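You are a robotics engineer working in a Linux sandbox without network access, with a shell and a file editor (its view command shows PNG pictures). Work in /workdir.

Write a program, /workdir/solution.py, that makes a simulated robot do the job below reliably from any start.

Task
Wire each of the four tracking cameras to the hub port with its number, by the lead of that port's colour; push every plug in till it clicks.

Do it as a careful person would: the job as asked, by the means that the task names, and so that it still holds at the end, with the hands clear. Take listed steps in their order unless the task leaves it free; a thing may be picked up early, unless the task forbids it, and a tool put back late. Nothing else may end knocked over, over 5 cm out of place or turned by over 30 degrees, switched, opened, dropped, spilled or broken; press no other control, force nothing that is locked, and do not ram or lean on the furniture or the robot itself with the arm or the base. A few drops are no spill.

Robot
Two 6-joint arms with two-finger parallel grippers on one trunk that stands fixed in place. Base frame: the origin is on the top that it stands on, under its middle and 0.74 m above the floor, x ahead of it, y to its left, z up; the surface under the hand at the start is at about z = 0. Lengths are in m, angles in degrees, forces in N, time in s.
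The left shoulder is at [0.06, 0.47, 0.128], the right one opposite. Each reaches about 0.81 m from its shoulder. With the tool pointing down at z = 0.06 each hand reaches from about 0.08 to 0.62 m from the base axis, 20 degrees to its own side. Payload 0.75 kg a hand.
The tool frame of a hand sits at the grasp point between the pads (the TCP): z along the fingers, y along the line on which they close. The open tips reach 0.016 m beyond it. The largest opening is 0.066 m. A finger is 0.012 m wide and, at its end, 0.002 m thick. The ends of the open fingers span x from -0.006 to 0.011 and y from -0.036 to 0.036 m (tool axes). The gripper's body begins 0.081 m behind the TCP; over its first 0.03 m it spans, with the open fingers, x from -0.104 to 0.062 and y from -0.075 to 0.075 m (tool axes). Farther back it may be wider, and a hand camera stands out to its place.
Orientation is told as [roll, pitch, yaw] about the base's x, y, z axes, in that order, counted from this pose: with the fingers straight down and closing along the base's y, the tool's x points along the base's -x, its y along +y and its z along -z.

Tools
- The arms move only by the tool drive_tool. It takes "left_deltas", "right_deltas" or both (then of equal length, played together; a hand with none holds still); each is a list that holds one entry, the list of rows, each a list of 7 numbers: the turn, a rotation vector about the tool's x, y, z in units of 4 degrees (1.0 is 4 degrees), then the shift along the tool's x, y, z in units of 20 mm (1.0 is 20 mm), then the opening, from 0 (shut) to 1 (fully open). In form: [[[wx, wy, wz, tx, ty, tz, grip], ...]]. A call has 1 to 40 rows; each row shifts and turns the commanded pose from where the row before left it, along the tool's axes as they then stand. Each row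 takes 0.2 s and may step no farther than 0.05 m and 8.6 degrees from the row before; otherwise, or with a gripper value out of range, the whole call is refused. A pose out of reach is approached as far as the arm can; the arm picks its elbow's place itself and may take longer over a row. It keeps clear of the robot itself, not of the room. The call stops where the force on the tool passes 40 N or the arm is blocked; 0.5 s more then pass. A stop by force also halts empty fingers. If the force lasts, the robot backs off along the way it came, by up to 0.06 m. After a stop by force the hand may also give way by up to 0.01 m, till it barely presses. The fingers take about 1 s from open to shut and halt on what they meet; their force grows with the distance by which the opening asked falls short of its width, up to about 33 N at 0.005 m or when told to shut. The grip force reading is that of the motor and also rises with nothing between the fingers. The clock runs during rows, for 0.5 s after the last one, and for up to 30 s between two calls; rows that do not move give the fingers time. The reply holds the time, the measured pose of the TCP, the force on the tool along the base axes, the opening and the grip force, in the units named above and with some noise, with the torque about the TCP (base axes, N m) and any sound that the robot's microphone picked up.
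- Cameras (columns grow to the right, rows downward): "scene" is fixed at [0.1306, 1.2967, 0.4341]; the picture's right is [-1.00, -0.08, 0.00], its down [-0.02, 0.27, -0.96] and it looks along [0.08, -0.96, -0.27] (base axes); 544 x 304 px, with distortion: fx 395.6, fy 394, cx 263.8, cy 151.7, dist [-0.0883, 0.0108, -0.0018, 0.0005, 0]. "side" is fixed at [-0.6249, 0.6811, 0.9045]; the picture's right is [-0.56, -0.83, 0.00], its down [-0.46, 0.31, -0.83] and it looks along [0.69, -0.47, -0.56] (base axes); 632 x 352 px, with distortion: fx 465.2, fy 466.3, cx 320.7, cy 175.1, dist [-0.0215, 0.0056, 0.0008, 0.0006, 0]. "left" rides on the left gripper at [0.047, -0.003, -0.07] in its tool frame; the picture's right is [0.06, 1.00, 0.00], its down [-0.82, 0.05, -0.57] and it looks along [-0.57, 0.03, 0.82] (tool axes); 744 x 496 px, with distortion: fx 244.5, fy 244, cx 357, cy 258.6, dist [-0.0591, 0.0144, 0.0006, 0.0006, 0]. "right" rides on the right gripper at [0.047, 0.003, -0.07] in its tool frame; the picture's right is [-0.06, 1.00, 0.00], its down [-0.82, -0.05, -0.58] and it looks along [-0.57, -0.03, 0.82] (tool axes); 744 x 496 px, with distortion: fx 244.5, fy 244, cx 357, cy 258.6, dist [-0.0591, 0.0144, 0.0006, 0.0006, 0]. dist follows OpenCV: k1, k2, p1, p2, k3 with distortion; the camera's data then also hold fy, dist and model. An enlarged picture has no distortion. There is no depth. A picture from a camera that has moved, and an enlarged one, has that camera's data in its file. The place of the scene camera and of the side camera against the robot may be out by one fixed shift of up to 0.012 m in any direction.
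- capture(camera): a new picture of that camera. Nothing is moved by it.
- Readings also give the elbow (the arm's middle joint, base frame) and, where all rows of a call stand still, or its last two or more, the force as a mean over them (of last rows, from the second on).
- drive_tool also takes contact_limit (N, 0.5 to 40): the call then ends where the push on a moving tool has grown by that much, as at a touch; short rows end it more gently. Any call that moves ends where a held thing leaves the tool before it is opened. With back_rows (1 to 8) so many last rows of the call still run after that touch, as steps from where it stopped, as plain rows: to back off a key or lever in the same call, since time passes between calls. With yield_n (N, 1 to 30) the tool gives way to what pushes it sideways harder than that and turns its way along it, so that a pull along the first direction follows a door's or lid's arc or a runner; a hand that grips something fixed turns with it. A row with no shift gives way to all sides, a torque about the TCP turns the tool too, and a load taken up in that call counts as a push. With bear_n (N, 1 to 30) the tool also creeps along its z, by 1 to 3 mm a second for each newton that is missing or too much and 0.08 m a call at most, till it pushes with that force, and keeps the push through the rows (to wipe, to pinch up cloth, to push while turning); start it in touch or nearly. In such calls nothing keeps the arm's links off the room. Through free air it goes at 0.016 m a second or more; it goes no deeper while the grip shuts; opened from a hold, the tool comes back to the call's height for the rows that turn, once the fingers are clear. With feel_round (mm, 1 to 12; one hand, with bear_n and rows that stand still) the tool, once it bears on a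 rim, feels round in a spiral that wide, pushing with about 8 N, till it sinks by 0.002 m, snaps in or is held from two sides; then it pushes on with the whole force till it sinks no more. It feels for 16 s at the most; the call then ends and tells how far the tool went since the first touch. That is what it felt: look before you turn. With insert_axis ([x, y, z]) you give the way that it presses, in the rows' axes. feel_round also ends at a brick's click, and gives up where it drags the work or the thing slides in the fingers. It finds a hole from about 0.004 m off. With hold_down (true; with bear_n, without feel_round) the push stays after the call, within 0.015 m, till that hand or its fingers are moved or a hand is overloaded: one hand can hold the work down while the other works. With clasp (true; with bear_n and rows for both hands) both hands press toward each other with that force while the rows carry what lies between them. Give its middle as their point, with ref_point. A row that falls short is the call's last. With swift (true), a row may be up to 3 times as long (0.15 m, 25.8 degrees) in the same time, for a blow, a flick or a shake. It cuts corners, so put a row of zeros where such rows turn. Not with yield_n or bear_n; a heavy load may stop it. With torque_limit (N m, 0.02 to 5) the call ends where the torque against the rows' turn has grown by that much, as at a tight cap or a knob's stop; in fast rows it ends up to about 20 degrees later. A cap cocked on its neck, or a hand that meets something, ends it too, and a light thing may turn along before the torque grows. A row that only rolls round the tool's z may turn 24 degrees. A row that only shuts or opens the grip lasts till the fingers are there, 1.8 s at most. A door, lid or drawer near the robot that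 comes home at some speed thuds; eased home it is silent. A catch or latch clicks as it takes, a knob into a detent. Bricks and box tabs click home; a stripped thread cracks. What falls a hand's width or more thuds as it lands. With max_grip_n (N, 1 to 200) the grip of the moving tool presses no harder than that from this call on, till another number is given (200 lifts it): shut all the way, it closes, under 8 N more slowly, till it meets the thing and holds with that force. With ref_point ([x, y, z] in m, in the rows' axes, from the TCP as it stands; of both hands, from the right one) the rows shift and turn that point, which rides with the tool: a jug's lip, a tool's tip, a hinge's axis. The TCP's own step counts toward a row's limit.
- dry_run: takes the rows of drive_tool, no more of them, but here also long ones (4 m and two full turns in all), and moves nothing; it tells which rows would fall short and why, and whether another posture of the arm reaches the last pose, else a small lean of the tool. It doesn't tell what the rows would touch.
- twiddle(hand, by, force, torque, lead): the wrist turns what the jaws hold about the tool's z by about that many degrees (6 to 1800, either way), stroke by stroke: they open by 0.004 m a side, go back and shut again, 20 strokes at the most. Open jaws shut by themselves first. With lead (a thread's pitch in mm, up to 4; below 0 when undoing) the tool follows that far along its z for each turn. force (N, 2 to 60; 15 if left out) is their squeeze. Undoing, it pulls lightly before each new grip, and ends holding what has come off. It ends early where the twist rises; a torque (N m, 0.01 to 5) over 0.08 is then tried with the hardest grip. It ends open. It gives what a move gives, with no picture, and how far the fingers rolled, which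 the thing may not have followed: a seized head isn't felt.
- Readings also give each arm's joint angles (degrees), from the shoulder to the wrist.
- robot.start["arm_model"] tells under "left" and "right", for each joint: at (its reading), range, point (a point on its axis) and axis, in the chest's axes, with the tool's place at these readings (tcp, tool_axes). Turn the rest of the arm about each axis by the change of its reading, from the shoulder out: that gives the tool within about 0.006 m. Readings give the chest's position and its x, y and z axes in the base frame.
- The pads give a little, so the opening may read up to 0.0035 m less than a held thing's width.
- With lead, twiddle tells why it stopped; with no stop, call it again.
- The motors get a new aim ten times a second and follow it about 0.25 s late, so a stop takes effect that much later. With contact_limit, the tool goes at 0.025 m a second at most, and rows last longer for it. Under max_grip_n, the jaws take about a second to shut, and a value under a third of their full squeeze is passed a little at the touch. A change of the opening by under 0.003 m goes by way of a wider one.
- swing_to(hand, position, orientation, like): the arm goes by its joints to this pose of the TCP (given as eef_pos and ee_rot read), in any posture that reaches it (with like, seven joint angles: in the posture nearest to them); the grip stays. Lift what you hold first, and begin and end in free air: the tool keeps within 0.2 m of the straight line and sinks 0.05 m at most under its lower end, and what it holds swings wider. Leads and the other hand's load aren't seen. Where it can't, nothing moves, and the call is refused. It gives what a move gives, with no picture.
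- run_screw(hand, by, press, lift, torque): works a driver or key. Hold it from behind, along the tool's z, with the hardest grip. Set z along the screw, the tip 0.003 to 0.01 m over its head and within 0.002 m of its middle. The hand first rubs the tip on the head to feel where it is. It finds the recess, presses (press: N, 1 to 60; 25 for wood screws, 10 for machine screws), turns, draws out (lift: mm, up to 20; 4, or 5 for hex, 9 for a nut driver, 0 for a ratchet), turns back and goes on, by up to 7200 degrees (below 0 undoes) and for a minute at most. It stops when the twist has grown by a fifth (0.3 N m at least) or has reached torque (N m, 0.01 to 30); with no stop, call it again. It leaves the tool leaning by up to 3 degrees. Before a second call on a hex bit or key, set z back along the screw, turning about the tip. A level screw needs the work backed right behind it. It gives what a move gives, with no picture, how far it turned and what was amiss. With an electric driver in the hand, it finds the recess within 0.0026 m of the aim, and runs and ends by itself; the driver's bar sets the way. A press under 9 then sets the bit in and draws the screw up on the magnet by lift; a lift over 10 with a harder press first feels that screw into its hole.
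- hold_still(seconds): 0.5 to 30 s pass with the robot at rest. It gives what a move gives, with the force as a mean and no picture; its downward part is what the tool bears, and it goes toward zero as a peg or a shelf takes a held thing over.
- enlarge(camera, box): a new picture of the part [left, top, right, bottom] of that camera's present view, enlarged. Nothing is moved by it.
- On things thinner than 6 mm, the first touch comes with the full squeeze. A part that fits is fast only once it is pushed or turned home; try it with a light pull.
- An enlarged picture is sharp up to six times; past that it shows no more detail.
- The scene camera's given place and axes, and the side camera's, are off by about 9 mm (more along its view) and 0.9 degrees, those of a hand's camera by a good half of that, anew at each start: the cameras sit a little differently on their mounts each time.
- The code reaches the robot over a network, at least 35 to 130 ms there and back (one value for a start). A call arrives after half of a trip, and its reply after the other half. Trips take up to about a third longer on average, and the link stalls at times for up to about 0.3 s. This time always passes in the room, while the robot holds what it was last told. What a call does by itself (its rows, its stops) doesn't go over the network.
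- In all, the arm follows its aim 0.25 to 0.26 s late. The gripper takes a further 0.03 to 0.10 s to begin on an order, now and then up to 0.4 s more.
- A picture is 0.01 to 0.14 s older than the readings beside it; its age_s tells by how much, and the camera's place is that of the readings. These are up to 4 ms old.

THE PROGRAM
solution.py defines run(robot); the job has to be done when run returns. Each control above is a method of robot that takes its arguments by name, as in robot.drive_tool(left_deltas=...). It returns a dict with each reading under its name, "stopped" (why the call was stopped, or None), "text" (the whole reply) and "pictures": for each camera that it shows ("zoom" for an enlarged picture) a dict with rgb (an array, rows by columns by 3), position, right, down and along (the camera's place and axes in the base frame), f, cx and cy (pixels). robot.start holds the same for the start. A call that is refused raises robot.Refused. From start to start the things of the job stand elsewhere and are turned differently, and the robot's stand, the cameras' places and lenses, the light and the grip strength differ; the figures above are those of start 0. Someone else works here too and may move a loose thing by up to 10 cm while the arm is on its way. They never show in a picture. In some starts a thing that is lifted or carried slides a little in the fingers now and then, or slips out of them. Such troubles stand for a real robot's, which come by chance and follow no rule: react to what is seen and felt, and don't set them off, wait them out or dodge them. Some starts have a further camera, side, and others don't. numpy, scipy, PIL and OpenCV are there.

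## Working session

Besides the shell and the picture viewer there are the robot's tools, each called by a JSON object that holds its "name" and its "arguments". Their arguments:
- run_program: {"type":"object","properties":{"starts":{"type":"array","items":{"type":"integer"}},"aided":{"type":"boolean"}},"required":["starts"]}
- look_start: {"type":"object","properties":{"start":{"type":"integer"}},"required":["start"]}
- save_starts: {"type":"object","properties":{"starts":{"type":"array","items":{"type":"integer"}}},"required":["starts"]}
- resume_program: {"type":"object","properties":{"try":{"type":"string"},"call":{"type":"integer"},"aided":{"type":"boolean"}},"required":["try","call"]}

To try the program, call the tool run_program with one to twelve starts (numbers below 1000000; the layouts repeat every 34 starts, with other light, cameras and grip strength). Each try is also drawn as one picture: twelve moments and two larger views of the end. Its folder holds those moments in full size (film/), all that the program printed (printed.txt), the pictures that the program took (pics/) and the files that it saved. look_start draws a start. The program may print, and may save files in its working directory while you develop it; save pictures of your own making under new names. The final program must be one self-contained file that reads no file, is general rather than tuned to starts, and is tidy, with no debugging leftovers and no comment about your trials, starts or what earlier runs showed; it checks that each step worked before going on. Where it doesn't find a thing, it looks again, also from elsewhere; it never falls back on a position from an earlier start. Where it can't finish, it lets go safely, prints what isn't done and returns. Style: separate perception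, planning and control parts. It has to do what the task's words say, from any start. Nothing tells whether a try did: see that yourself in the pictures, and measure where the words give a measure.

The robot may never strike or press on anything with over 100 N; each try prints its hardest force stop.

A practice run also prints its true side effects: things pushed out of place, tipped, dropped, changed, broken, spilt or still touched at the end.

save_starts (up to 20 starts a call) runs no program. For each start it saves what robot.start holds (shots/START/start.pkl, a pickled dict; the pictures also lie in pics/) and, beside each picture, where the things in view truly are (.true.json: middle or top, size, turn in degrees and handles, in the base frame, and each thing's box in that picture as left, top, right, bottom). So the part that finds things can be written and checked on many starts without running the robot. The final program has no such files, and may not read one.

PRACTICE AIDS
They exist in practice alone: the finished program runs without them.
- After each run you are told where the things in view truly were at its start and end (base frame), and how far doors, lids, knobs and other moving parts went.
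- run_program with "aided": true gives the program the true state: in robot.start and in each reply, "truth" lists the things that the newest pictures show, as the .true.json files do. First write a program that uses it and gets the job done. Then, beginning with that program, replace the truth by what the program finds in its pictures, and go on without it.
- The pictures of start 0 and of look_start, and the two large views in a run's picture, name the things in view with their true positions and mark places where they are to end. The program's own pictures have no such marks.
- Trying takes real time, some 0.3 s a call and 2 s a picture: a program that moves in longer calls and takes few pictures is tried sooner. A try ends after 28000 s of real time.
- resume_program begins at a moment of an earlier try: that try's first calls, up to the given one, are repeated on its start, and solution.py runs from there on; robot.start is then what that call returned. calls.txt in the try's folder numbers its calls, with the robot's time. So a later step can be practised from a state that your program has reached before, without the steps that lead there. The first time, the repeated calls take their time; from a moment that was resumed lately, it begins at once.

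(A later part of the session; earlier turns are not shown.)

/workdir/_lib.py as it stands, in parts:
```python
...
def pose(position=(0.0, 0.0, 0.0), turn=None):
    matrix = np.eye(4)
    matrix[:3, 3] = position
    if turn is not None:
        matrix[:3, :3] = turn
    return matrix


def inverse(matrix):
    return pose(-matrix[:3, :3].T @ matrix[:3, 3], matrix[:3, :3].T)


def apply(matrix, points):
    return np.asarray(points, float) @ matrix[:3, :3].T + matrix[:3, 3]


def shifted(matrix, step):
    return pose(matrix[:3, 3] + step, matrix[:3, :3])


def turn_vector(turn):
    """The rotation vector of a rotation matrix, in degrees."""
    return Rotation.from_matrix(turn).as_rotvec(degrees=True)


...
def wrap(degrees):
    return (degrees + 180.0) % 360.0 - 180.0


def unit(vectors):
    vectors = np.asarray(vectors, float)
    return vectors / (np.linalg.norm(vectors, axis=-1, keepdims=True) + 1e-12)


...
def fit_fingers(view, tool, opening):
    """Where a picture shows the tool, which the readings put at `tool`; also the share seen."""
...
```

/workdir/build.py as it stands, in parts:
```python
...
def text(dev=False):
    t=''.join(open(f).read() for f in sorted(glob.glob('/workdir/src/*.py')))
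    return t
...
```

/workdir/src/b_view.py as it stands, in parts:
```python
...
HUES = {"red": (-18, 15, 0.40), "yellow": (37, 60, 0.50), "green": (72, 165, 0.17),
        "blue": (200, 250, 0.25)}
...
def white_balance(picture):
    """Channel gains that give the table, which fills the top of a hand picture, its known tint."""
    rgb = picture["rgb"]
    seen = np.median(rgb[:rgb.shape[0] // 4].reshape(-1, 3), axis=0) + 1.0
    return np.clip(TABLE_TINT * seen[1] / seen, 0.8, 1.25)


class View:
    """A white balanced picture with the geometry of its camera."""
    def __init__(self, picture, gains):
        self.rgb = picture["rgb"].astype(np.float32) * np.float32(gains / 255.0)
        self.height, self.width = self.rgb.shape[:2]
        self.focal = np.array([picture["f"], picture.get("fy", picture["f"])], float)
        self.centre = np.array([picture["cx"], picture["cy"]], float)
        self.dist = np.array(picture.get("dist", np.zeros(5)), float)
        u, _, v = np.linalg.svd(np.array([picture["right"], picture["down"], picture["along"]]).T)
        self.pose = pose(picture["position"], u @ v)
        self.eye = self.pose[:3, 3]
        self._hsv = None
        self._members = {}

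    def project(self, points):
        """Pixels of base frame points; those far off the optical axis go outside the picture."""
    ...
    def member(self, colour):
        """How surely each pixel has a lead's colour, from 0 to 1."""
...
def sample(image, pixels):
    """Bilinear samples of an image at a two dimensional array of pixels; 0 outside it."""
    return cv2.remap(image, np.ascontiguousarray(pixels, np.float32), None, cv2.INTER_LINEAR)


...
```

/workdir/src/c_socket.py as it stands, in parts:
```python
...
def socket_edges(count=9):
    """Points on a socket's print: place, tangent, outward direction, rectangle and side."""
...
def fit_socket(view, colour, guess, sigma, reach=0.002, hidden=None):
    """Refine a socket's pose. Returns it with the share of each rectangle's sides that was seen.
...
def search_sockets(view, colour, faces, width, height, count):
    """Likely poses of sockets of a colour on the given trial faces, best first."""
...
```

View /workdir/v/a.png

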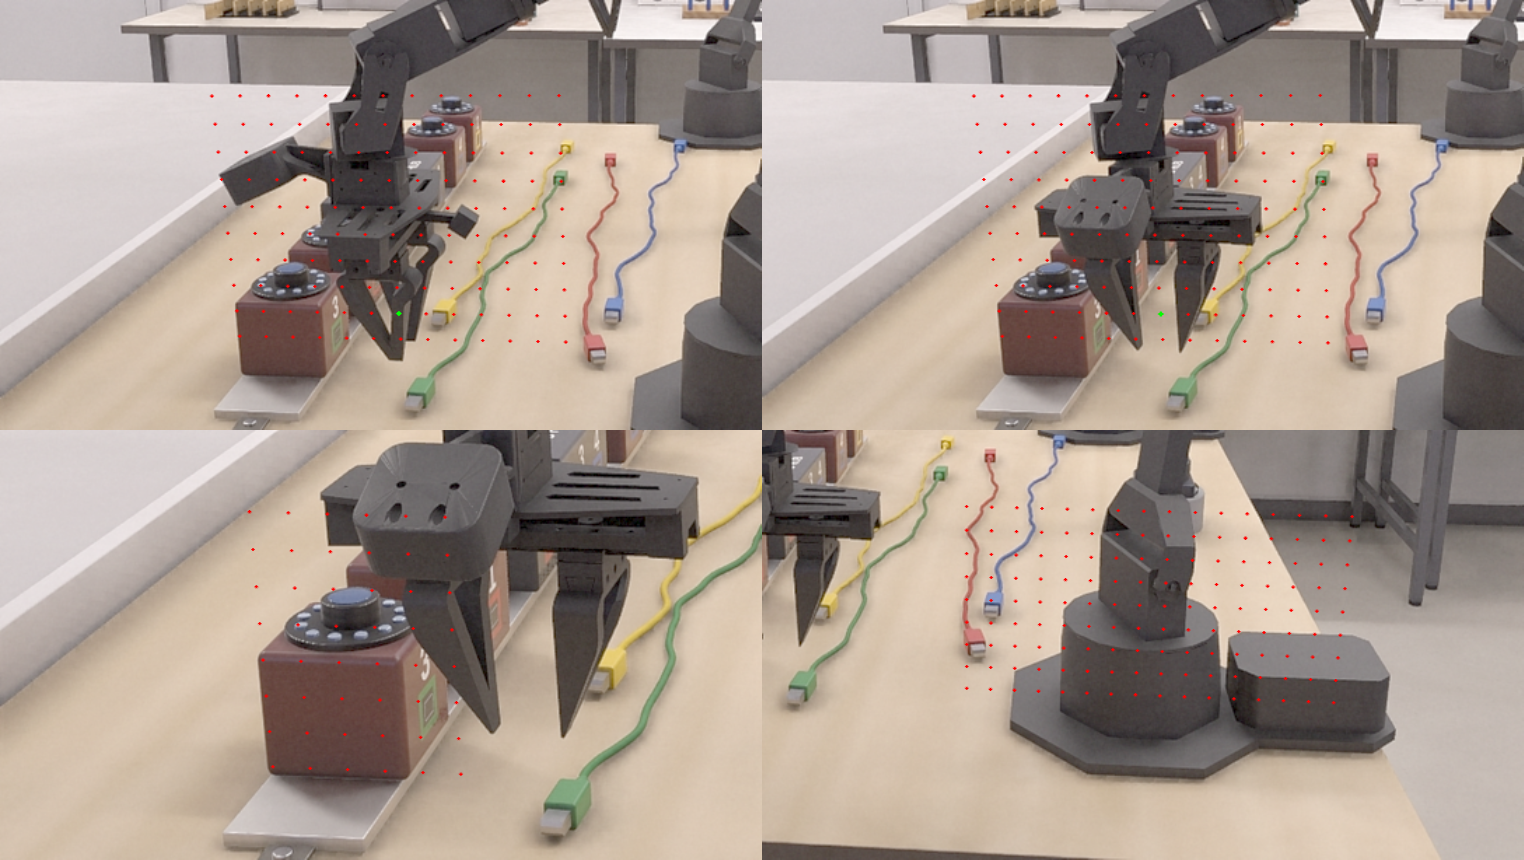

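```bash
cd /workdir; cat >> src/c_socket.py <<'E'
def frame_colour(view, socket):
    """The lead colour that a socket's frame has against its own dark middle, or None."""
    points, _, _, ring, _ = socket_edges()
    band = (points[ring == 0] + points[ring == 1]) / 2
    on, within = (np.median(sample(view.rgb, view.project(apply(socket, p))[None])[0], axis=0)
                  for p in (band, 0.45 * points[ring == 2]))
    own = np.maximum(on - 0.7 * within, 1e-3)
    hue, saturation, _ = cv2.cvtColor(np.float32([[own]]), cv2.COLOR_RGB2HSV)[0, 0]
    for colour, (low, high, _) in HUES.items():
        if saturation > 0.25 and abs(wrap(hue - (low + high) / 2)) < (high - low) / 2 + 7:
            return colour
    return None


def find_sockets(view, faces, width, height, colours=COLOURS):
    """The sockets that a picture shows clearly near the trial faces, as (colour, pose)."""
    finds = []
    for colour in colours:
        for guess in search_sockets(view, colour, faces, width, height, 5):
            socket, seen = fit_socket(view, colour, guess, [0.03] * 3 + [4] * 3)
            if seen[:2].mean() > 0.75 and frame_colour(view, socket) == colour:
                finds.append((colour, socket))
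    return finds


E
cat >> src/d_plug.py <<'E'
def plug_probes():
    """Points of a plug's plan: on its body, on its boot, beside its body, on its metal tip."""
    x, y = BODY[:2] / 2
    body = [(a, b) for a in np.linspace(-x + 0.002, x - 0.002, 6) for b in (-0.006, 0, 0.006)]
    boot = [(-x - a, 0) for a in (0.002, 0.005, 0.008, 0.011, 0.014, 0.017)]
    beside = [(a, s * (y + 0.003)) for a in np.linspace(-x, x, 6) for s in (-1, 1)]
    beside += [(-x - a, s * 0.0085) for a in (0.004, 0.009) for s in (-1, 1)]
    tip = [(x + a, b) for a in (0.005, 0.009) for b in (-0.003, 0, 0.003)]
    return [np.array(points) for points in (body, boot, beside, tip)]


class TableMap:
    """A picture laid out flat at the heights of a lying plug's foot, axis and top."""

    STEP = 0.001

    def __init__(self, view, table, half_size):
        """`table` is a pose on the table top in the middle of the square to be mapped."""
        self.view, self.table, self.half = view, table, np.array(half_size, float)
        x, y = np.meshgrid(*(np.arange(-h, h, self.STEP) for h in self.half))
        self.pixels = [view.project(apply(table, np.stack([x, y, np.full_like(x, z)], axis=-1)))
                       for z in (0.002, 0.008, 0.0135)]
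        self.layers = {colour: [sample(view.member(colour), pixels) for pixels in self.pixels]
                       for colour in COLOURS}

    def cells(self, places):
        return (places + self.half) / self.STEP

    def candidates(self, colour):
        """Places where the colour lies thicker than a cable."""
        mask = (np.minimum(self.layers[colour][1], self.layers[colour][2]) > 0.5).astype(np.uint8)
        depth = cv2.GaussianBlur(cv2.distanceTransform(mask, cv2.DIST_L2, 5), (0, 0), 1.0)
        tops = np.argwhere((depth > 4.0) & (depth < 14) & (depth >= cv2.dilate(depth, np.ones((17, 17)))))
        tops = sorted(tops, key=lambda top: abs(depth[tuple(top)] - 8))[:14]
        return [top[::-1] * self.STEP - self.half for top in tops]

    def match(self, colour, place):
        """The best lie of a plug of this colour near a place: its score and its pose."""
        foot, axis, top = self.layers[colour]
        others = np.max([self.layers[c][2] for c in COLOURS if c != colour], axis=0)
        maps = (np.maximum(np.minimum(foot, top), 0.6 * others), np.maximum(axis, 0.5 * others),
                np.minimum(foot, top), np.minimum(axis, top))
        best = np.array([*place, 0.0])
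        for span, step, turns in ((0.012, 0.002, np.arange(0, 360, 10)),
                                  (0.002, 0.0007, np.arange(-9, 10, 1.5))):
            grid = np.arange(-span, span + 1e-6, step)
            tries = best + np.array(list(itertools.product(grid, grid, turns)))
            cos, sin = np.cos(np.radians(tries[:, 2:])), np.sin(np.radians(tries[:, 2:]))
            score = np.zeros(len(tries))
            for image, probe, weight in zip(maps, plug_probes(), (0.75, 0.25, -0.6, -0.4)):
                places = np.stack([tries[:, :1] + cos * probe[:, 0] - sin * probe[:, 1],
                                   tries[:, 1:2] + sin * probe[:, 0] + cos * probe[:, 1]], axis=-1)
                score += weight * sample(image, self.cells(places)).mean(axis=1)
            best = tries[score >= score.max() - 0.01].mean(axis=0) if span < 0.01 else tries[
                np.argmax(score)]
        return score.max(), self.table @ pose((*best[:2], BODY[2] / 2), rot("z", best[2]))

    def plugs(self, colour, least=0.7):
        """The plugs of a colour on the map as (score, pose), best first."""
        finds = sorted((self.match(colour, place) for place in self.candidates(colour)),
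                       key=lambda find: -find[0])
        kept = []
        for score, plug in finds:
            if score > least and all(np.linalg.norm((plug - k)[:3, 3]) > 0.015 for _, k in kept):
                kept.append((score, plug))
        return kept


E
cat > src/f_reach.py <<'E'
# ======================================================================== planning

TOOL_DOWN = np.diag([-1.0, 1.0, -1.0])


def tool_turn(yaw, pitch, roll=0.0):
    """A tool that faces `yaw`, its fingers leaning forward by `pitch` and left by `roll`."""
    return rot("z", yaw) @ rot("x", roll) @ rot("y", -pitch) @ TOOL_DOWN


def tool_angles(tool):
    yaw, roll, pitch = Rotation.from_matrix(tool[:3, :3] @ TOOL_DOWN).as_euler("ZXY", degrees=True)
    return np.array([yaw, -pitch, roll])


class ArmModel:
    """Which poses an arm reaches with its elbow up and room to spare in every joint."""

    JOINTS = [0, 1, 3, 4, 5, 6]
    SPARE_REACH, SPARE_ANGLE, LEAST_WRIST_BEND = 0.022, 6.0, 18.0

    def __init__(self, start, name):
        model = start["arm_model"][name]
        chest = pose(start["chest position"], np.array(start["chest axes"]).T)
        self.at, self.limits = np.array(model["at"]), np.array(model["range"])
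        self.points = apply(chest, model["point"])
        self.axes = unit(np.array(model["axis"]) @ chest[:3, :3].T)
        self.tool = chest @ pose(model["tcp"], np.array(model["tool_axes"]).T)
        self.shoulder, elbow, wrist = self.points[[1, 3, 5]]
        self.wrist = apply(inverse(self.tool), wrist)
        self.reach = np.linalg.norm(elbow - self.shoulder) + np.linalg.norm(wrist - elbow)

    def forward(self, joints):
        """The tool's pose at these joint angles, and its Jacobian."""
        chain, axes, points = np.eye(4), [], []
        for j in self.JOINTS:
            axes.append(chain[:3, :3] @ self.axes[j])
            points.append(apply(chain, self.points[j]))
            turn = cv2.Rodrigues(self.axes[j] * np.radians(joints[j] - self.at[j]))[0]
            chain = chain @ pose(self.points[j] - turn @ self.points[j], turn)
        tool = chain @ self.tool
        return tool, np.vstack([np.cross(axes, tool[:3, 3] - points).T, np.transpose(axes)])

    def bearing(self, tool):
        way = apply(tool, self.wrist) - self.shoulder
        return float(np.degrees(np.arctan2(way[1], way[0])))

    def stretch(self, tool):
        return np.linalg.norm(apply(tool, self.wrist) - self.shoulder)

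    def posture(self, tool):
        """Joint angles that give this tool pose, or None."""
        if self.stretch(tool) > self.reach - self.SPARE_REACH:
            return None
        sense, bearing = self.axes[0, 2], self.bearing(tool)
        joints = np.array([sense * bearing, 0, 0, 100, 0, 70,
                           sense * wrap(bearing - tool_angles(tool)[0])], float)
        for _ in range(25):
            reached, jacobian = self.forward(joints)
            error = np.r_[(tool - reached)[:3, 3],
                          np.radians(turn_vector(tool[:3, :3] @ reached[:3, :3].T))]
            if np.linalg.norm(error) < 1e-3:
                room = np.minimum(joints - self.limits[:, 0], self.limits[:, 1] - joints)
                fits = room[self.JOINTS].min() > self.SPARE_ANGLE and joints[3] > 30
                return joints if fits and joints[5] > self.LEAST_WRIST_BEND else None
            step = np.linalg.solve(jacobian.T @ jacobian + 1e-5 * np.eye(6), jacobian.T @ error)
            joints[self.JOINTS] += np.degrees(step * min(1.0, 0.5 / np.abs(step).max()))
        return None


E
cat > src/k_hand.py <<'E'
# ======================================================================== control

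FULL_OPENING = 0.066
SAG = np.array([0.0, 0.0, 0.007])


class Hand:
    """One arm with its gripper and camera."""

    def __init__(self, robot, name):
        self.robot, self.name = robot, name
        self.side = 1.0 if name == "left" else -1.0
        self.model = ArmModel(robot.start, name)
        self.gains = white_balance(robot.start["pictures"][name])
        self.grip = 1.0
        self.read(robot.start)
        self.aim = shifted(self.tool, SAG)
        # The camera in the tool frame: as the readings have it, and as it really sits.
        self.told_mount = inverse(self.tool) @ View(robot.start["pictures"][name], self.gains).pose
        self.mount = self.told_mount

    def read(self, reply):
        self.reply = reply
        self.tool = pose(reply[self.name + "_eef_pos"],
                         rot("xyz", reply[self.name + "_ee_rot"]) @ TOOL_DOWN)
        self.opening = reply[self.name + "_opening"]
        self.joints = np.array(reply[self.name + "_joint angles"])

    def look(self, around=None, width=None):
        """A new picture: the whole view, or `width` pixels round a point, enlarged."""
        if around is None:
            picture = self.robot.capture(camera=self.name)["pictures"][self.name]
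        else:
            whole = View(self.robot.start["pictures"][self.name], self.gains)
            whole.place(self.tool @ self.mount)
            size = np.array([whole.width, whole.height])
            box = size * width / whole.width
            corner = np.clip(whole.project(around) - box / 2, 0, size - box)
            picture = self.robot.enlarge(camera=self.name, box=[
                int(v) for v in (*corner, *(corner + box))])["pictures"]["zoom"]
        view = View(picture, self.gains)
        self.tool = view.pose @ inverse(self.told_mount)
        view.place(self.tool @ self.mount)
        return view

    def calibrate(self, view):
        """Find how the camera sits from where it sees the fingertips; True if it saw them well."""
        seen_at, share = fit_fingers(view, self.tool, self.opening)
        if share < 0.7:
            return False
        self.mount = inverse(seen_at) @ view.pose
        view.place(self.tool @ self.mount)
        return True

    def swing(self, tool):
        """Go by the joints to a pose in free air, into the elbow-up posture."""
        like = [float(v) for v in self.model.posture(tool)]
        self.aim = shifted(tool, SAG)
        angles = Rotation.from_matrix(tool[:3, :3] @ TOOL_DOWN).as_euler("xyz", degrees=True)
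        self.read(self.robot.swing_to(hand=self.name, position=self.aim[:3, 3].tolist(),
                                      orientation=angles.tolist(), like=like))

    def rows(self, aims, step, turn):
        """Rows that take the commanded pose through `aims`, turning by yaw, pitch and roll."""
        rows, last = [], self.aim
        for aim in aims:
            start, end = tool_angles(last), tool_angles(aim)
            for angles, tool in ((start, last), (end, aim)):
                bearing = self.model.bearing(tool)
                angles[0] = bearing + wrap(angles[0] - bearing)
            count = max(1, int(np.ceil(max(np.linalg.norm((aim - last)[:3, 3]) / step,
                                           np.linalg.norm(end - start) / turn))))
            places = np.linspace(last[:3, 3], aim[:3, 3], count + 1)
            for place, angles in zip(places[1:], np.linspace(start, end, count + 1)[1:]):
                new = pose(place, tool_turn(*angles))
                change = inverse(last) @ new
                rows.append([*(turn_vector(change[:3, :3]) / 4), *(change[:3, 3] / 0.02), self.grip])
                last = new
        return [[float(v) for v in row] for row in rows]

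    def drive(self, aims, step=0.03, turn=7.0, rest=1, **options):
        """Command the tool through poses; True if nothing stopped it or fell short."""
        rows = self.rows(aims, step, turn) + [[0.0] * 6 + [self.grip]] * rest
        done = True
        for first in range(0, len(rows), 40):
            self.read(self.robot.drive_tool(**{self.name + "_deltas": [rows[first:first + 40]]},
                                            **options))
            done = not self.reply["stopped"] and "out of reach" not in self.reply["text"]
            if not done:
                break
        self.aim = aims[-1] if done else shifted(self.tool, SAG)
        return done

    def move(self, *tools, **options):
        """Go through poses, allowing for the arm's sag."""
        return self.drive([shifted(tool, SAG) for tool in tools], **options)

    def correct(self, tool, **options):
        """Move the command by as much as the tool lies off a pose."""
        turn = tool[:3, :3] @ self.tool[:3, :3].T @ self.aim[:3, :3]
        return self.drive([pose(self.aim[:3, 3] + (tool - self.tool)[:3, 3], turn)], **options)

    def set_opening(self, opening):
        self.grip = float(np.clip(opening / FULL_OPENING, 0, 1))
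        self.drive([self.aim], rest=0)


E
python3 - <<'E'
s=open('/workdir/src/b_view.py').read()
s=s.replace('''        self.pose = pose(picture["position"], u @ v)
        self.eye = self.pose[:3, 3]
        self._hsv = None
        self._members = {}
''','''        self.place(pose(picture["position"], u @ v))
        self._hsv = None
        self._members = {}

    def place(self, camera):
        self.pose, self.eye = camera, camera[:3, 3]
''')
open('/workdir/src/b_view.py','w').write(s)
E
cat > dbg.py <<'E'

# ---- development only
import pickle as _pk
_LOG=[]
def D(T): return '%s %s'%(np.round(T[:3,3]*1000,1).tolist(),np.round(Rotation.from_matrix(T[:3,:3]).as_euler('xyz',degrees=True),1).tolist())
def keep(tag,**kw):
    for k,v in kw.items():
        if isinstance(v,View):
            kw[k]=dict(pose=v.pose,n=getattr(v,'n',None),hand=getattr(v,'hand',None))
    _LOG.append((tag,kw))
def dump(): _pk.dump(_LOG,open('log.pkl','wb'))
_look=Hand.look; _N=[0]
def _look2(self,*a,**k):
    v=_look(self,*a,**k); v.n=_N[0]; v.hand=self.name; _N[0]+=1; keep('look',view=v,tool=self.tool,opening=self.opening); return v
Hand.look=_look2
E
cat > mk.py <<'E'
import sys,build
t=build.text()
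for f in sys.argv[1:]: t+=open(f).read()
open('/workdir/solution.py','w').write(t); compile(t,'s','exec')
E
cat > x1.py <<'E'
def run(robot):
    H=[Hand(robot,n) for n in HANDS]
    for h in H: h.swing(pose([0.14,0.27*h.side,0.26],tool_turn(0,0)))
    for h in H:
        h.drive([h.aim]); v=h.look(); print(h.name,h.calibrate(v),D(inverse(h.told_mount)@h.mount)); keep('table',view=v)
        h.move(pose([0.22,0.27*h.side,0.24],tool_turn(0,18))); v=h.look(); keep('table',view=v)
        h.move(pose([0.24,0.20*h.side,0.17],tool_turn(0,42))); v=h.look(); keep('rail',view=v)
        f=find_sockets(v,[pose([x,v.eye[1],0.038],rot('z',a)) for x in np.arange(0.35,0.58,0.02) for a in (-7,7)],0.42,0.05)
        for c,T in f: print(' ',c,D(T))
        f=sorted(f,key=lambda t:-h.side*t[1][1,3])
        for c,T in f[:3:2]:
            t=pose([T[0,3]-0.08,T[1,3],0.06],tool_turn(0,25))
            if h.model.posture(t) is None: continue
            h.move(t,rest=2); v=h.look(); keep('near',view=v)
            for c2,T2 in find_sockets(v,[pose([T[0,3]+d,T[1,3],T[2,3]]) for d in np.arange(-0.03,0.031,0.01)],0.04,0.04,[c]): print('  near',c2,D(T2),'diff',np.round((T2-T)[:3,3]*1000,1),'tool err',np.round((h.tool-t)[:3,3]*1000,1),np.round(tool_angles(h.tool),1))
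        h.move(pose([0.2,0.3*h.side,0.22],tool_turn(0,10)))
    dump()
E
python3 mk.py dbg.py x1.py
```

```text
(no output)
```

{"name": "run_program", "arguments": {"starts": [1,3,19,27]}}

```text
start 1: the program ran to its end; ended at 32 s after 24 calls; force stops 0; side effects: none; picture: runs/008_start1/film.png
truly, at the start (base frame, m): blue lead middle [0.194, -0.16, 0.005]; blue plug middle [0.191, 0.158, 0.008], turned -10.0 degrees; blue plug middle [0.243, -0.477, 0.008], turned -169.0 degrees; red lead middle [0.149, -0.022, 0.003]; red plug middle [0.124, 0.296, 0.008], turned 3.0 degrees; red plug middle [0.166, -0.34, 0.008], turned -177.0 degrees; green lead middle [0.3, 0.088, 0.003]; green plug middle [0.293, 0.409, 0.008], turned 1.0 degrees; green plug middle [0.309, -0.233, 0.008], turned -179.0 degrees; yellow lead middle [0.359, -0.059, 0.003]; yellow plug middle [0.366, 0.263, 0.008], turned -1.0 degrees; yellow plug middle [0.351, -0.38, 0.008], turned 179.0 degrees
truly, at the end (base frame, m): blue lead middle [0.194, -0.16, 0.005]; blue plug middle [0.191, 0.158, 0.008], turned -10.0 degrees; blue plug middle [0.243, -0.477, 0.008], turned -169.0 degrees; red lead middle [0.149, -0.022, 0.003]; red plug middle [0.124, 0.296, 0.008], turned 3.0 degrees; red plug middle [0.166, -0.34, 0.008], turned -177.0 degrees; green lead middle [0.3, 0.088, 0.003]; green plug middle [0.293, 0.409, 0.008], turned 1.0 degrees; green plug middle [0.309, -0.233, 0.008], turned -179.0 degrees; yellow lead middle [0.359, -0.059, 0.003]; yellow plug middle [0.366, 0.263, 0.008], turned -1.0 degrees; yellow plug middle [0.351, -0.38, 0.008], turned 179.0 degrees
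left True [2.2, -0.2, 2.7] [0.0, 0.0, 0.3]
  red [368.9, 61.2, 24.3] [1.5, 1.9, 2.0]
  red [368.8, 198.5, 26.2] [0.7, 2.7, -0.4]
  yellow [372.0, 10.0, 21.1] [1.4, 2.6, 0.6]
  green [365.8, 326.4, 30.2] [0.5, 1.8, -1.0]
  green [371.9, -38.7, 20.7] [1.9, 2.8, 1.2]
  blue [371.7, -86.9, 20.0] [1.7, 2.9, 1.1]
  near green [374.8, 321.4, 28.9] [0.0, 2.8, 0.2] diff [ 9.  -5.1 -1.3] tool err [-2.2  1.   6.6] [-0.  25.   0.1]
  near red [375.9, 52.9, 28.0] [0.9, 3.8, 1.3] diff [ 6.9 -8.3  3.7] tool err [ 0.2  7.  -1.6] [ 0.5 24.4  1. ]
right True [-2.3, 8.2, -0.9] [0.1, -0.0, -0.3]
  red [354.7, 57.2, 42.0] [1.4, 0.3, 1.4]
  yellow [356.3, 8.0, 40.5] [1.6, 0.4, 1.6]
  yellow [368.2, -357.2, 28.0] [2.2, 0.8, 1.8]
  green [358.5, -40.8, 38.3] [1.3, 1.4, 1.3]
  blue [364.2, -228.7, 32.1] [2.4, 1.1, 3.2]
  blue [360.4, -90.1, 36.5] [1.1, 1.5, 1.9]
  near yellow [370.8, -366.0, 38.1] [2.1, -1.5, 1.1] diff [ 2.6 -8.9 10.1] tool err [-0.1  0.4  5.7] [-0.1 24.9 -0.1]
  near blue [366.7, -94.7, 34.3] [2.5, 0.6, 1.5] diff [ 6.3 -4.6 -2.1] tool err [ 0.2 -6.9  1.8] [ 0.  24.6 -1.3]

start 3: the program ran to its end; ended at 30 s after 22 calls; force stops 0; side effects: none; picture: runs/008_start3/film.png
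truly, at the start (base frame, m): blue lead middle [0.05, 0.012, 0.003]; blue plug middle [0.0, 0.329, 0.008], turned 9.0 degrees; blue plug middle [0.099, -0.306, 0.008], turned -171.0 degrees; red lead middle [0.124, 0.011, 0.003]; red plug middle [0.107, 0.332, 0.008], turned 3.0 degrees; red plug middle [0.144, -0.309, 0.008], turned -177.0 degrees; green lead middle [0.271, 0.135, 0.003]; green plug middle [0.241, 0.454, 0.008], turned 6.0 degrees; green plug middle [0.304, -0.186, 0.008], turned -174.0 degrees; yellow lead middle [0.245, -0.066, 0.003]; yellow plug middle [0.22, 0.253, 0.008], turned 9.0 degrees; yellow plug middle [0.243, -0.387, 0.008], turned 179.0 degrees
truly, at the end (base frame, m): blue lead middle [0.05, 0.012, 0.003]; blue plug middle [0.0, 0.329, 0.008], turned 9.0 degrees; blue plug middle [0.099, -0.306, 0.008], turned -171.0 degrees; red lead middle [0.124, 0.011, 0.003]; red plug middle [0.107, 0.332, 0.008], turned 3.0 degrees; red plug middle [0.144, -0.309, 0.008], turned -177.0 degrees; green lead middle [0.271, 0.135, 0.003]; green plug middle [0.241, 0.454, 0.008], turned 6.0 degrees; green plug middle [0.304, -0.186, 0.008], turned -174.0 degrees; yellow lead middle [0.245, -0.066, 0.003]; yellow plug middle [0.22, 0.253, 0.008], turned 9.0 degrees; yellow plug middle [0.243, -0.387, 0.008], turned 179.0 degrees
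left True [1.2, -2.6, 12.8] [-0.0, 0.2, -0.1]
  green [319.3, 50.4, 31.2] [-2.0, 3.8, 3.1]
  blue [321.6, 1.4, 33.5] [-2.2, 3.2, 3.1]
  near green [321.1, 54.6, 25.7] [-2.4, 3.5, 2.1] diff [ 1.8  4.2 -5.4] tool err [-3.3  4.1 -1.2] [-0.  24.7  1.1]
right True [1.5, 4.5, 9.7] [0.1, 0.0, -0.5]
  yellow [321.1, -257.4, 34.9] [1.2, 0.1, 2.8]
  blue [304.7, 8.9, 42.3] [0.6, 0.0, 2.8]
  blue [313.6, -128.1, 38.1] [1.1, -0.1, 3.1]
  near yellow [319.4, -260.3, 35.4] [1.9, 1.0, 3.0] diff [-1.7 -3.   0.5] tool err [-1.7  0.   6.9] [-0.2 25.1 -0.2]
  near blue [317.8, 9.8, 35.6] [1.6, -0.5, 2.2] diff [13.2  0.9 -6.8] tool err [-0.2 -5.4 -0.2] [-0.5 24.7 -1.1]

start 19: the program ran to its end; ended at 32 s after 24 calls; force stops 0; side effects: none; picture: runs/008_start19/film.png
truly, at the start (base frame, m): blue lead middle [0.182, -0.049, 0.011]; blue plug middle [0.198, 0.265, 0.009], turned -77.0 degrees; blue plug middle [0.152, -0.361, 0.009], turned -3.0 degrees; red lead middle [0.182, 0.079, 0.003]; red plug middle [0.177, 0.397, 0.008], turned -7.0 degrees; red plug middle [0.184, -0.24, 0.008], turned 174.0 degrees; green lead middle [0.334, 0.17, 0.003]; green plug middle [0.303, 0.487, 0.008], turned 6.0 degrees; green plug middle [0.351, -0.149, 0.008], turned -177.0 degrees; yellow lead middle [0.307, -0.098, 0.004]; yellow plug middle [0.321, 0.223, 0.008], turned 3.0 degrees; yellow plug middle [0.28, -0.417, 0.008], turned 175.0 degrees
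truly, at the end (base frame, m): blue lead middle [0.182, -0.049, 0.011]; blue plug middle [0.198, 0.265, 0.009], turned -77.0 degrees; blue plug middle [0.152, -0.361, 0.009], turned -3.0 degrees; red lead middle [0.182, 0.079, 0.003]; red plug middle [0.177, 0.397, 0.008], turned -7.0 degrees; red plug middle [0.184, -0.24, 0.008], turned 174.0 degrees; green lead middle [0.334, 0.17, 0.003]; green plug middle [0.303, 0.487, 0.008], turned 6.0 degrees; green plug middle [0.351, -0.149, 0.008], turned -177.0 degrees; yellow lead middle [0.307, -0.098, 0.004]; yellow plug middle [0.321, 0.223, 0.008], turned 3.0 degrees; yellow plug middle [0.28, -0.417, 0.008], turned 175.0 degrees
left True [-1.7, 3.7, -4.2] [0.1, 0.1, -0.1]
  red [361.3, 87.2, 28.1] [-2.1, 3.5, -1.0]
  red [359.4, 226.9, 23.9] [-2.3, 3.6, 0.7]
  yellow [358.6, 39.1, 32.5] [-2.4, 2.8, -0.1]
  green [360.5, -12.2, 33.1] [-2.1, 3.0, -0.2]
  green [360.5, 356.5, 17.5] [-2.0, 2.7, -0.0]
  blue [358.7, -59.9, 36.6] [-2.0, 2.9, -0.1]
  near green [369.4, 360.6, 33.2] [-3.6, 0.4, 0.3] diff [ 8.9  4.1 15.7] tool err [-0.4 -0.6  6.1] [ 0.2 24.7  0. ]
  near red [367.1, 91.6, 30.6] [-3.5, 3.7, -0.4] diff [5.7 4.4 2.5] tool err [-2.3  4.  -1.2] [ 0.1 24.4  1.2]
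right True [-1.9, -1.3, -7.8] [-0.1, 0.0, -0.3]
  red [366.5, 77.2, 12.0] [-3.0, 2.0, 0.5]
  yellow [367.3, -335.7, 34.9] [-1.7, 1.4, 2.5]
  yellow [366.8, 27.4, 14.6] [-2.7, 1.7, 0.9]
  green [367.8, -21.6, 16.7] [-2.9, 2.4, 0.8]
  blue [367.6, -71.6, 19.6] [-2.6, 2.5, 0.8]
  blue [370.0, -209.7, 25.6] [-1.9, 2.2, 3.0]
  near yellow [372.7, -330.8, 28.8] [-1.3, 2.3, -0.4] diff [ 5.5  4.8 -6.1] tool err [-1.   1.5  6. ] [-0.2 24.9  0.1]
  near blue [374.5, -62.9, 27.1] [-1.4, 3.0, 1.2] diff [6.9 8.8 7.5] tool err [-0.7 -6.   0.1] [-0.1 24.4 -1.2]

start 27: the program ran to its end; ended at 33 s after 24 calls; force stops 0; side effects: none; picture: runs/008_start27/film.png
truly, at the start (base frame, m): blue lead middle [0.126, 0.041, 0.003]; blue plug middle [0.128, 0.363, 0.008], turned 0.0 degrees; blue plug middle [0.124, -0.28, 0.008], turned 180.0 degrees; red lead middle [0.238, 0.099, 0.003]; red plug middle [0.241, 0.421, 0.008], turned 0.0 degrees; red plug middle [0.239, -0.222, 0.008], turned 180.0 degrees; green lead middle [0.34, 0.08, 0.003]; green plug middle [0.324, 0.401, 0.008], turned 3.0 degrees; green plug middle [0.358, -0.241, 0.008], turned -177.0 degrees; yellow lead middle [0.411, 0.019, 0.003]; yellow plug middle [0.404, 0.341, 0.008], turned 1.0 degrees; yellow plug middle [0.415, -0.302, 0.008], turned -179.0 degrees
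truly, at the end (base frame, m): blue lead middle [0.126, 0.041, 0.003]; blue plug middle [0.128, 0.363, 0.008], turned 0.0 degrees; blue plug middle [0.124, -0.28, 0.008], turned 180.0 degrees; red lead middle [0.238, 0.099, 0.003]; red plug middle [0.241, 0.421, 0.008], turned 0.0 degrees; red plug middle [0.239, -0.222, 0.008], turned 180.0 degrees; green lead middle [0.34, 0.08, 0.003]; green plug middle [0.324, 0.401, 0.008], turned 3.0 degrees; green plug middle [0.358, -0.241, 0.008], turned -177.0 degrees; yellow lead middle [0.411, 0.019, 0.003]; yellow plug middle [0.404, 0.341, 0.008], turned 1.0 degrees; yellow plug middle [0.415, -0.302, 0.008], turned -179.0 degrees
left True [6.0, -5.8, 12.2] [-0.1, 0.0, 0.1]
  red [439.6, 118.4, 27.4] [3.3, 1.3, -0.7]
  red [430.5, 257.0, 40.1] [2.7, 0.1, -1.5]
  yellow [439.9, 68.7, 24.5] [3.7, 0.9, -0.3]
  green [434.7, 388.5, 44.8] [3.2, 0.6, 1.9]
  green [440.9, 18.8, 21.3] [3.6, 0.8, 0.7]
  blue [440.8, -30.0, 18.7] [3.9, 0.6, 0.6]
  blue [443.9, -169.3, 9.4] [3.4, -0.1, 0.9]
  near green [426.2, 372.2, 26.4] [2.9, 3.1, 0.7] diff [ -8.5 -16.3 -18.4] tool err [-2.2 -0.2  4.3] [-0.  24.6 -0.1]
  near red [432.4, 107.0, 28.7] [3.8, 2.1, 1.0] diff [ -7.2 -11.4   1.3] tool err [-3.4  6.  -2.7] [-0.1 24.3  1.1]
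right True [3.1, -4.1, -4.2] [-0.0, -0.0, 0.2]
  red [430.2, 102.6, 45.1] [-1.3, -1.7, 1.7]
  red [418.8, 228.9, 48.9] [-0.8, -2.8, 0.5]
  yellow [428.7, 50.3, 46.8] [-0.7, -2.0, 1.4]
  yellow [438.3, -317.8, 47.8] [-0.2, -1.2, -0.9]
  green [432.0, 2.3, 46.0] [-1.1, -0.8, 1.7]
  blue [432.4, -48.0, 46.6] [-0.5, -1.1, 2.0]
  blue [433.0, -187.8, 48.4] [-1.2, -1.7, -2.6]
  near yellow [427.2, -322.2, 36.6] [-1.8, -0.5, 1.4] diff [-11.2  -4.4 -11.2] tool err [-4.5 -1.7  5.2] [ 0.1 24.5 -0.4]
  near blue [428.2, -51.7, 37.3] [-1.2, -0.0, 1.1] diff [-4.2 -3.7 -9.3] tool err [-1.2 -4.6 -2.1] [ 0.1 24.5 -1.3]
```

```bash
cd /workdir && ls && wc -l src/*.py && cat src/a_head.py src/b_view.py
```

```text
_lib.py
build.py
dbg.py
dev.py
exp_base.py
geo.py
m1.py
m2.py
mk.py
mont.py
pics
runs
shots
solution.py
src
start0
t1.py
t2.py
t3.py
t4.py
t5.py
t6.py
t7.py
v
x1.py
   79 src/a_head.py
  149 src/b_view.py
  115 src/c_socket.py
  138 src/d_plug.py
   43 src/e_finger.py
   70 src/f_reach.py
  107 src/k_hand.py
  701 total
"""Wire four tracking cameras to their hub ports with the leads of the ports' colours.

Each colour marks two sockets, one on a camera and one on the hub. The hand cameras find the
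sockets and the loose plugs; a hand takes a plug from above, lines it up by sight and pushes it in.

Parts: geometry, perception, planning, control, job. Lengths are in m, angles in degrees.
A pose is a 4 x 4 matrix. Plug and socket frames have x along the way in, y left and z up.
"""
import itertools

import cv2
import numpy as np
from scipy.spatial.transform import Rotation

COLOURS = ("red", "yellow", "green", "blue")
HANDS = ("left", "right")

# A plug, about the middle of its body.
BODY = np.array([0.028, 0.017, 0.015])
BODY_ROUNDING = 0.0018
TIP = np.array([0.0128, 0.012, 0.0082])
TIP_CHAMFER = 0.0016
BOOT_LENGTH, BOOT_RADII = 0.012, (0.005, 0.0033)
NOSE = BODY[0] / 2 + TIP[0]

# A socket's print, width by height: the coloured frame outside and inside, and the metal rim.
FRAME_OUTER = np.array([0.029, 0.0258])
FRAME_INNER = np.array([0.0191, 0.0163])
RIM = np.array([0.0136, 0.0097])


# ======================================================================== geometry

def rot(axis, degrees):
    return Rotation.from_euler(axis, degrees, degrees=True).as_matrix()


def pose(position=(0.0, 0.0, 0.0), turn=None):
    matrix = np.eye(4)
    matrix[:3, 3] = position
    if turn is not None:
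        matrix[:3, :3] = turn
    return matrix


def inverse(matrix):
    return pose(-matrix[:3, :3].T @ matrix[:3, 3], matrix[:3, :3].T)


def apply(matrix, points):
    return np.asarray(points, float) @ matrix[:3, :3].T + matrix[:3, 3]


def shifted(matrix, step):
    return pose(matrix[:3, 3] + step, matrix[:3, :3])


def turn_vector(turn):
    """The rotation vector of a rotation matrix, in degrees."""
    return Rotation.from_matrix(turn).as_rotvec(degrees=True)


def turn_matrix(vector):
    return Rotation.from_rotvec(vector, degrees=True).as_matrix()


def heading(matrix):
    return float(np.degrees(np.arctan2(matrix[1, 0], matrix[0, 0])))


def wrap(degrees):
    return (degrees + 180.0) % 360.0 - 180.0


def unit(vectors):
    vectors = np.asarray(vectors, float)
    return vectors / (np.linalg.norm(vectors, axis=-1, keepdims=True) + 1e-12)


# ======================================================================== perception

TABLE_TINT = np.array([1.19, 1.0, 0.786])
# Hue range and least saturation of each lead, once the picture is white balanced.
HUES = {"red": (-18, 15, 0.40), "yellow": (37, 60, 0.50), "green": (72, 165, 0.17),
        "blue": (200, 250, 0.25)}
# The direction in RGB in which each socket frame differs from the dark face round it.
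FRAME_TINTS = {"red": (0.90, -0.30, -0.30), "yellow": (0.35, 0.60, -0.72),
               "green": (-0.55, 0.80, -0.25), "blue": (-0.62, -0.10, 0.78)}


def white_balance(picture):
    """Channel gains that give the table, which fills the top of a hand picture, its known tint."""
    rgb = picture["rgb"]
    seen = np.median(rgb[:rgb.shape[0] // 4].reshape(-1, 3), axis=0) + 1.0
    return np.clip(TABLE_TINT * seen[1] / seen, 0.8, 1.25)


class View:
    """A white balanced picture with the geometry of its camera."""

    def __init__(self, picture, gains):
        self.rgb = picture["rgb"].astype(np.float32) * np.float32(gains / 255.0)
        self.height, self.width = self.rgb.shape[:2]
        self.focal = np.array([picture["f"], picture.get("fy", picture["f"])], float)
        self.centre = np.array([picture["cx"], picture["cy"]], float)
        self.dist = np.array(picture.get("dist", np.zeros(5)), float)
        u, _, v = np.linalg.svd(np.array([picture["right"], picture["down"], picture["along"]]).T)
        self.place(pose(picture["position"], u @ v))
        self._hsv = None
        self._members = {}

    def place(self, camera):
        self.pose, self.eye = camera, camera[:3, 3]

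    def project(self, points):
        """Pixels of base frame points; those far off the optical axis go outside the picture."""
        local = (np.asarray(points, float) - self.eye) @ self.pose[:3, :3]
        depth = np.maximum(local[..., 2], 1e-4)
        x, y = local[..., 0] / depth, local[..., 1] / depth
        r2 = np.minimum(x * x + y * y, 5.0)
        k1, k2, p1, p2, k3 = self.dist
        gain = 1 + r2 * (k1 + r2 * (k2 + r2 * k3))
        bent = np.stack([x * gain + 2 * p1 * x * y + p2 * (r2 + 2 * x * x),
                         y * gain + 2 * p2 * x * y + p1 * (r2 + 2 * y * y)], axis=-1)
        return np.where(x[..., None] ** 2 + y[..., None] ** 2 < 5.0,
                        bent * self.focal + self.centre, -1000.0)

    def rays(self, pixels):
        matrix = np.array([[self.focal[0], 0, self.centre[0]], [0, self.focal[1], self.centre[1]],
                           [0, 0, 1]])
        flat = cv2.undistortPoints(np.asarray(pixels, float).reshape(-1, 1, 2), matrix, self.dist)
        return unit(np.c_[flat.reshape(-1, 2), np.ones(len(flat))] @ self.pose[:3, :3].T)

    def inside(self, pixels, margin=0.0):
        limit = np.array([self.width, self.height]) - 1 - margin
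        return np.all((pixels >= margin) & (pixels <= limit), axis=-1)

    def pixels_per_metre(self, point):
        return self.focal[0] / max((point - self.eye) @ self.pose[:3, 2], 0.02)

    def hsv(self):
        if self._hsv is None:
            self._hsv = cv2.cvtColor(cv2.GaussianBlur(self.rgb, (0, 0), 0.8), cv2.COLOR_RGB2HSV)
        return self._hsv

    def member(self, colour):
        """How surely each pixel has a lead's colour, from 0 to 1."""
        if colour not in self._members:
            low, high, least = HUES[colour]
            hue, saturation, value = cv2.split(self.hsv())
            off = np.abs(wrap(hue - (low + high) / 2)) - (high - low) / 2
            self._members[colour] = (np.clip(0.5 - off / 5, 0, 1)
                                     * np.clip(0.5 + (saturation - least) / 0.1, 0, 1)
                                     * np.clip((saturation * value - 0.015) / 0.025, 0, 1)
                                     ).astype(np.float32)
        return self._members[colour]


def sample(image, pixels):
    """Bilinear samples of an image at a two dimensional array of pixels; 0 outside it."""
    return cv2.remap(image, np.ascontiguousarray(pixels, np.float32), None, cv2.INTER_LINEAR)


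# ------------------------------------------------------------------------ fitting edges

PROFILE_STEP = 0.5


def profiles(image, pixels, normals, reach, spread):
    """The image along each normal, averaged across it; also the offsets sampled."""
    offsets = np.arange(-reach - 4, reach + 4.01, PROFILE_STEP)
    along = pixels[:, None] + offsets[None, :, None] * normals[:, None]
    across = normals[:, None, ::-1] * (1, -1)
    lines = [sample(image, along + k * spread * across) for k in (-1, -0.5, 0, 0.5, 1)]
    return np.mean(lines, axis=0), offsets


def slope(lines):
    """The change of each profile from one pixel before to one pixel after."""
    return np.roll(lines, -2, axis=1) - np.roll(lines, 2, axis=1)


def peaks(response, offsets, reach, choice=None):
    """Place (to a part of a pixel) and height of the best peak of each row within reach."""
    rows = np.arange(len(response))
    crest = (response >= np.roll(response, 1, axis=1)) & (response >= np.roll(response, -1, axis=1))
    merit = (response if choice is None else choice) * crest * (np.abs(offsets) <= reach)
    best = np.clip(np.argmax(merit * (1 - 0.3 * (offsets / reach) ** 2), axis=1), 2,
                   len(offsets) - 3)
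    before, at, after = (response[rows, best + k] for k in (-2, 0, 2))
    part = np.clip((after - before) / np.maximum(2 * at - before - after, 1e-6), -1, 1)
    return offsets[best] + part * PROFILE_STEP, np.maximum(merit[rows, best], 0)


def outward_normals(view, points, tangents, outwards):
    """Pixels of edge points and their picture normals, turned to the side of `outwards`."""
    pixels = view.project(points)
    normals = unit(view.project(points + 1e-4 * tangents) - pixels)[:, ::-1] * (1, -1)
    side = np.sum((view.project(points + 1e-4 * outwards) - pixels) * normals, axis=1)
    return pixels, normals * np.where(side < 0, -1.0, 1.0)[:, None]


def solve_pose(view, current, points, targets, normals, weights, prior, sigma, slack):
    """The pose that puts model points on their edges, with a robust loss and a prior.

    `sigma` holds the prior's spread along and about its own axes; `slack` is the pixel error
    beyond which an edge point is taken for an outlier. Returns the pose and the pixel errors.
    """
    def moved(matrix, step):
        return matrix @ pose(step[:3], turn_matrix(step[3:]))

    def errors(matrix):
        return np.sum((view.project(apply(matrix, points)) - targets) * normals, axis=1)

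    probes = np.diag([1e-5] * 3 + [0.02] * 3)
    stiffness = 1 / np.asarray(sigma, float)
    for width in (4 * slack, 2 * slack, slack, slack):
        error = errors(current)
        jacobian = np.stack([(errors(moved(current, p)) - error) / p.sum() for p in probes], axis=1)
        trust = np.sqrt(weights) / (1 + (error / width) ** 2) / slack
        off = inverse(prior) @ current
        off = np.r_[off[:3, 3], turn_vector(off[:3, :3])]
        step = np.linalg.lstsq(np.vstack([jacobian * trust[:, None], np.diag(stiffness)]),
                               -np.r_[error * trust, off * stiffness], rcond=None)[0]
        current = moved(current, step)
    return current, errors(current)
```

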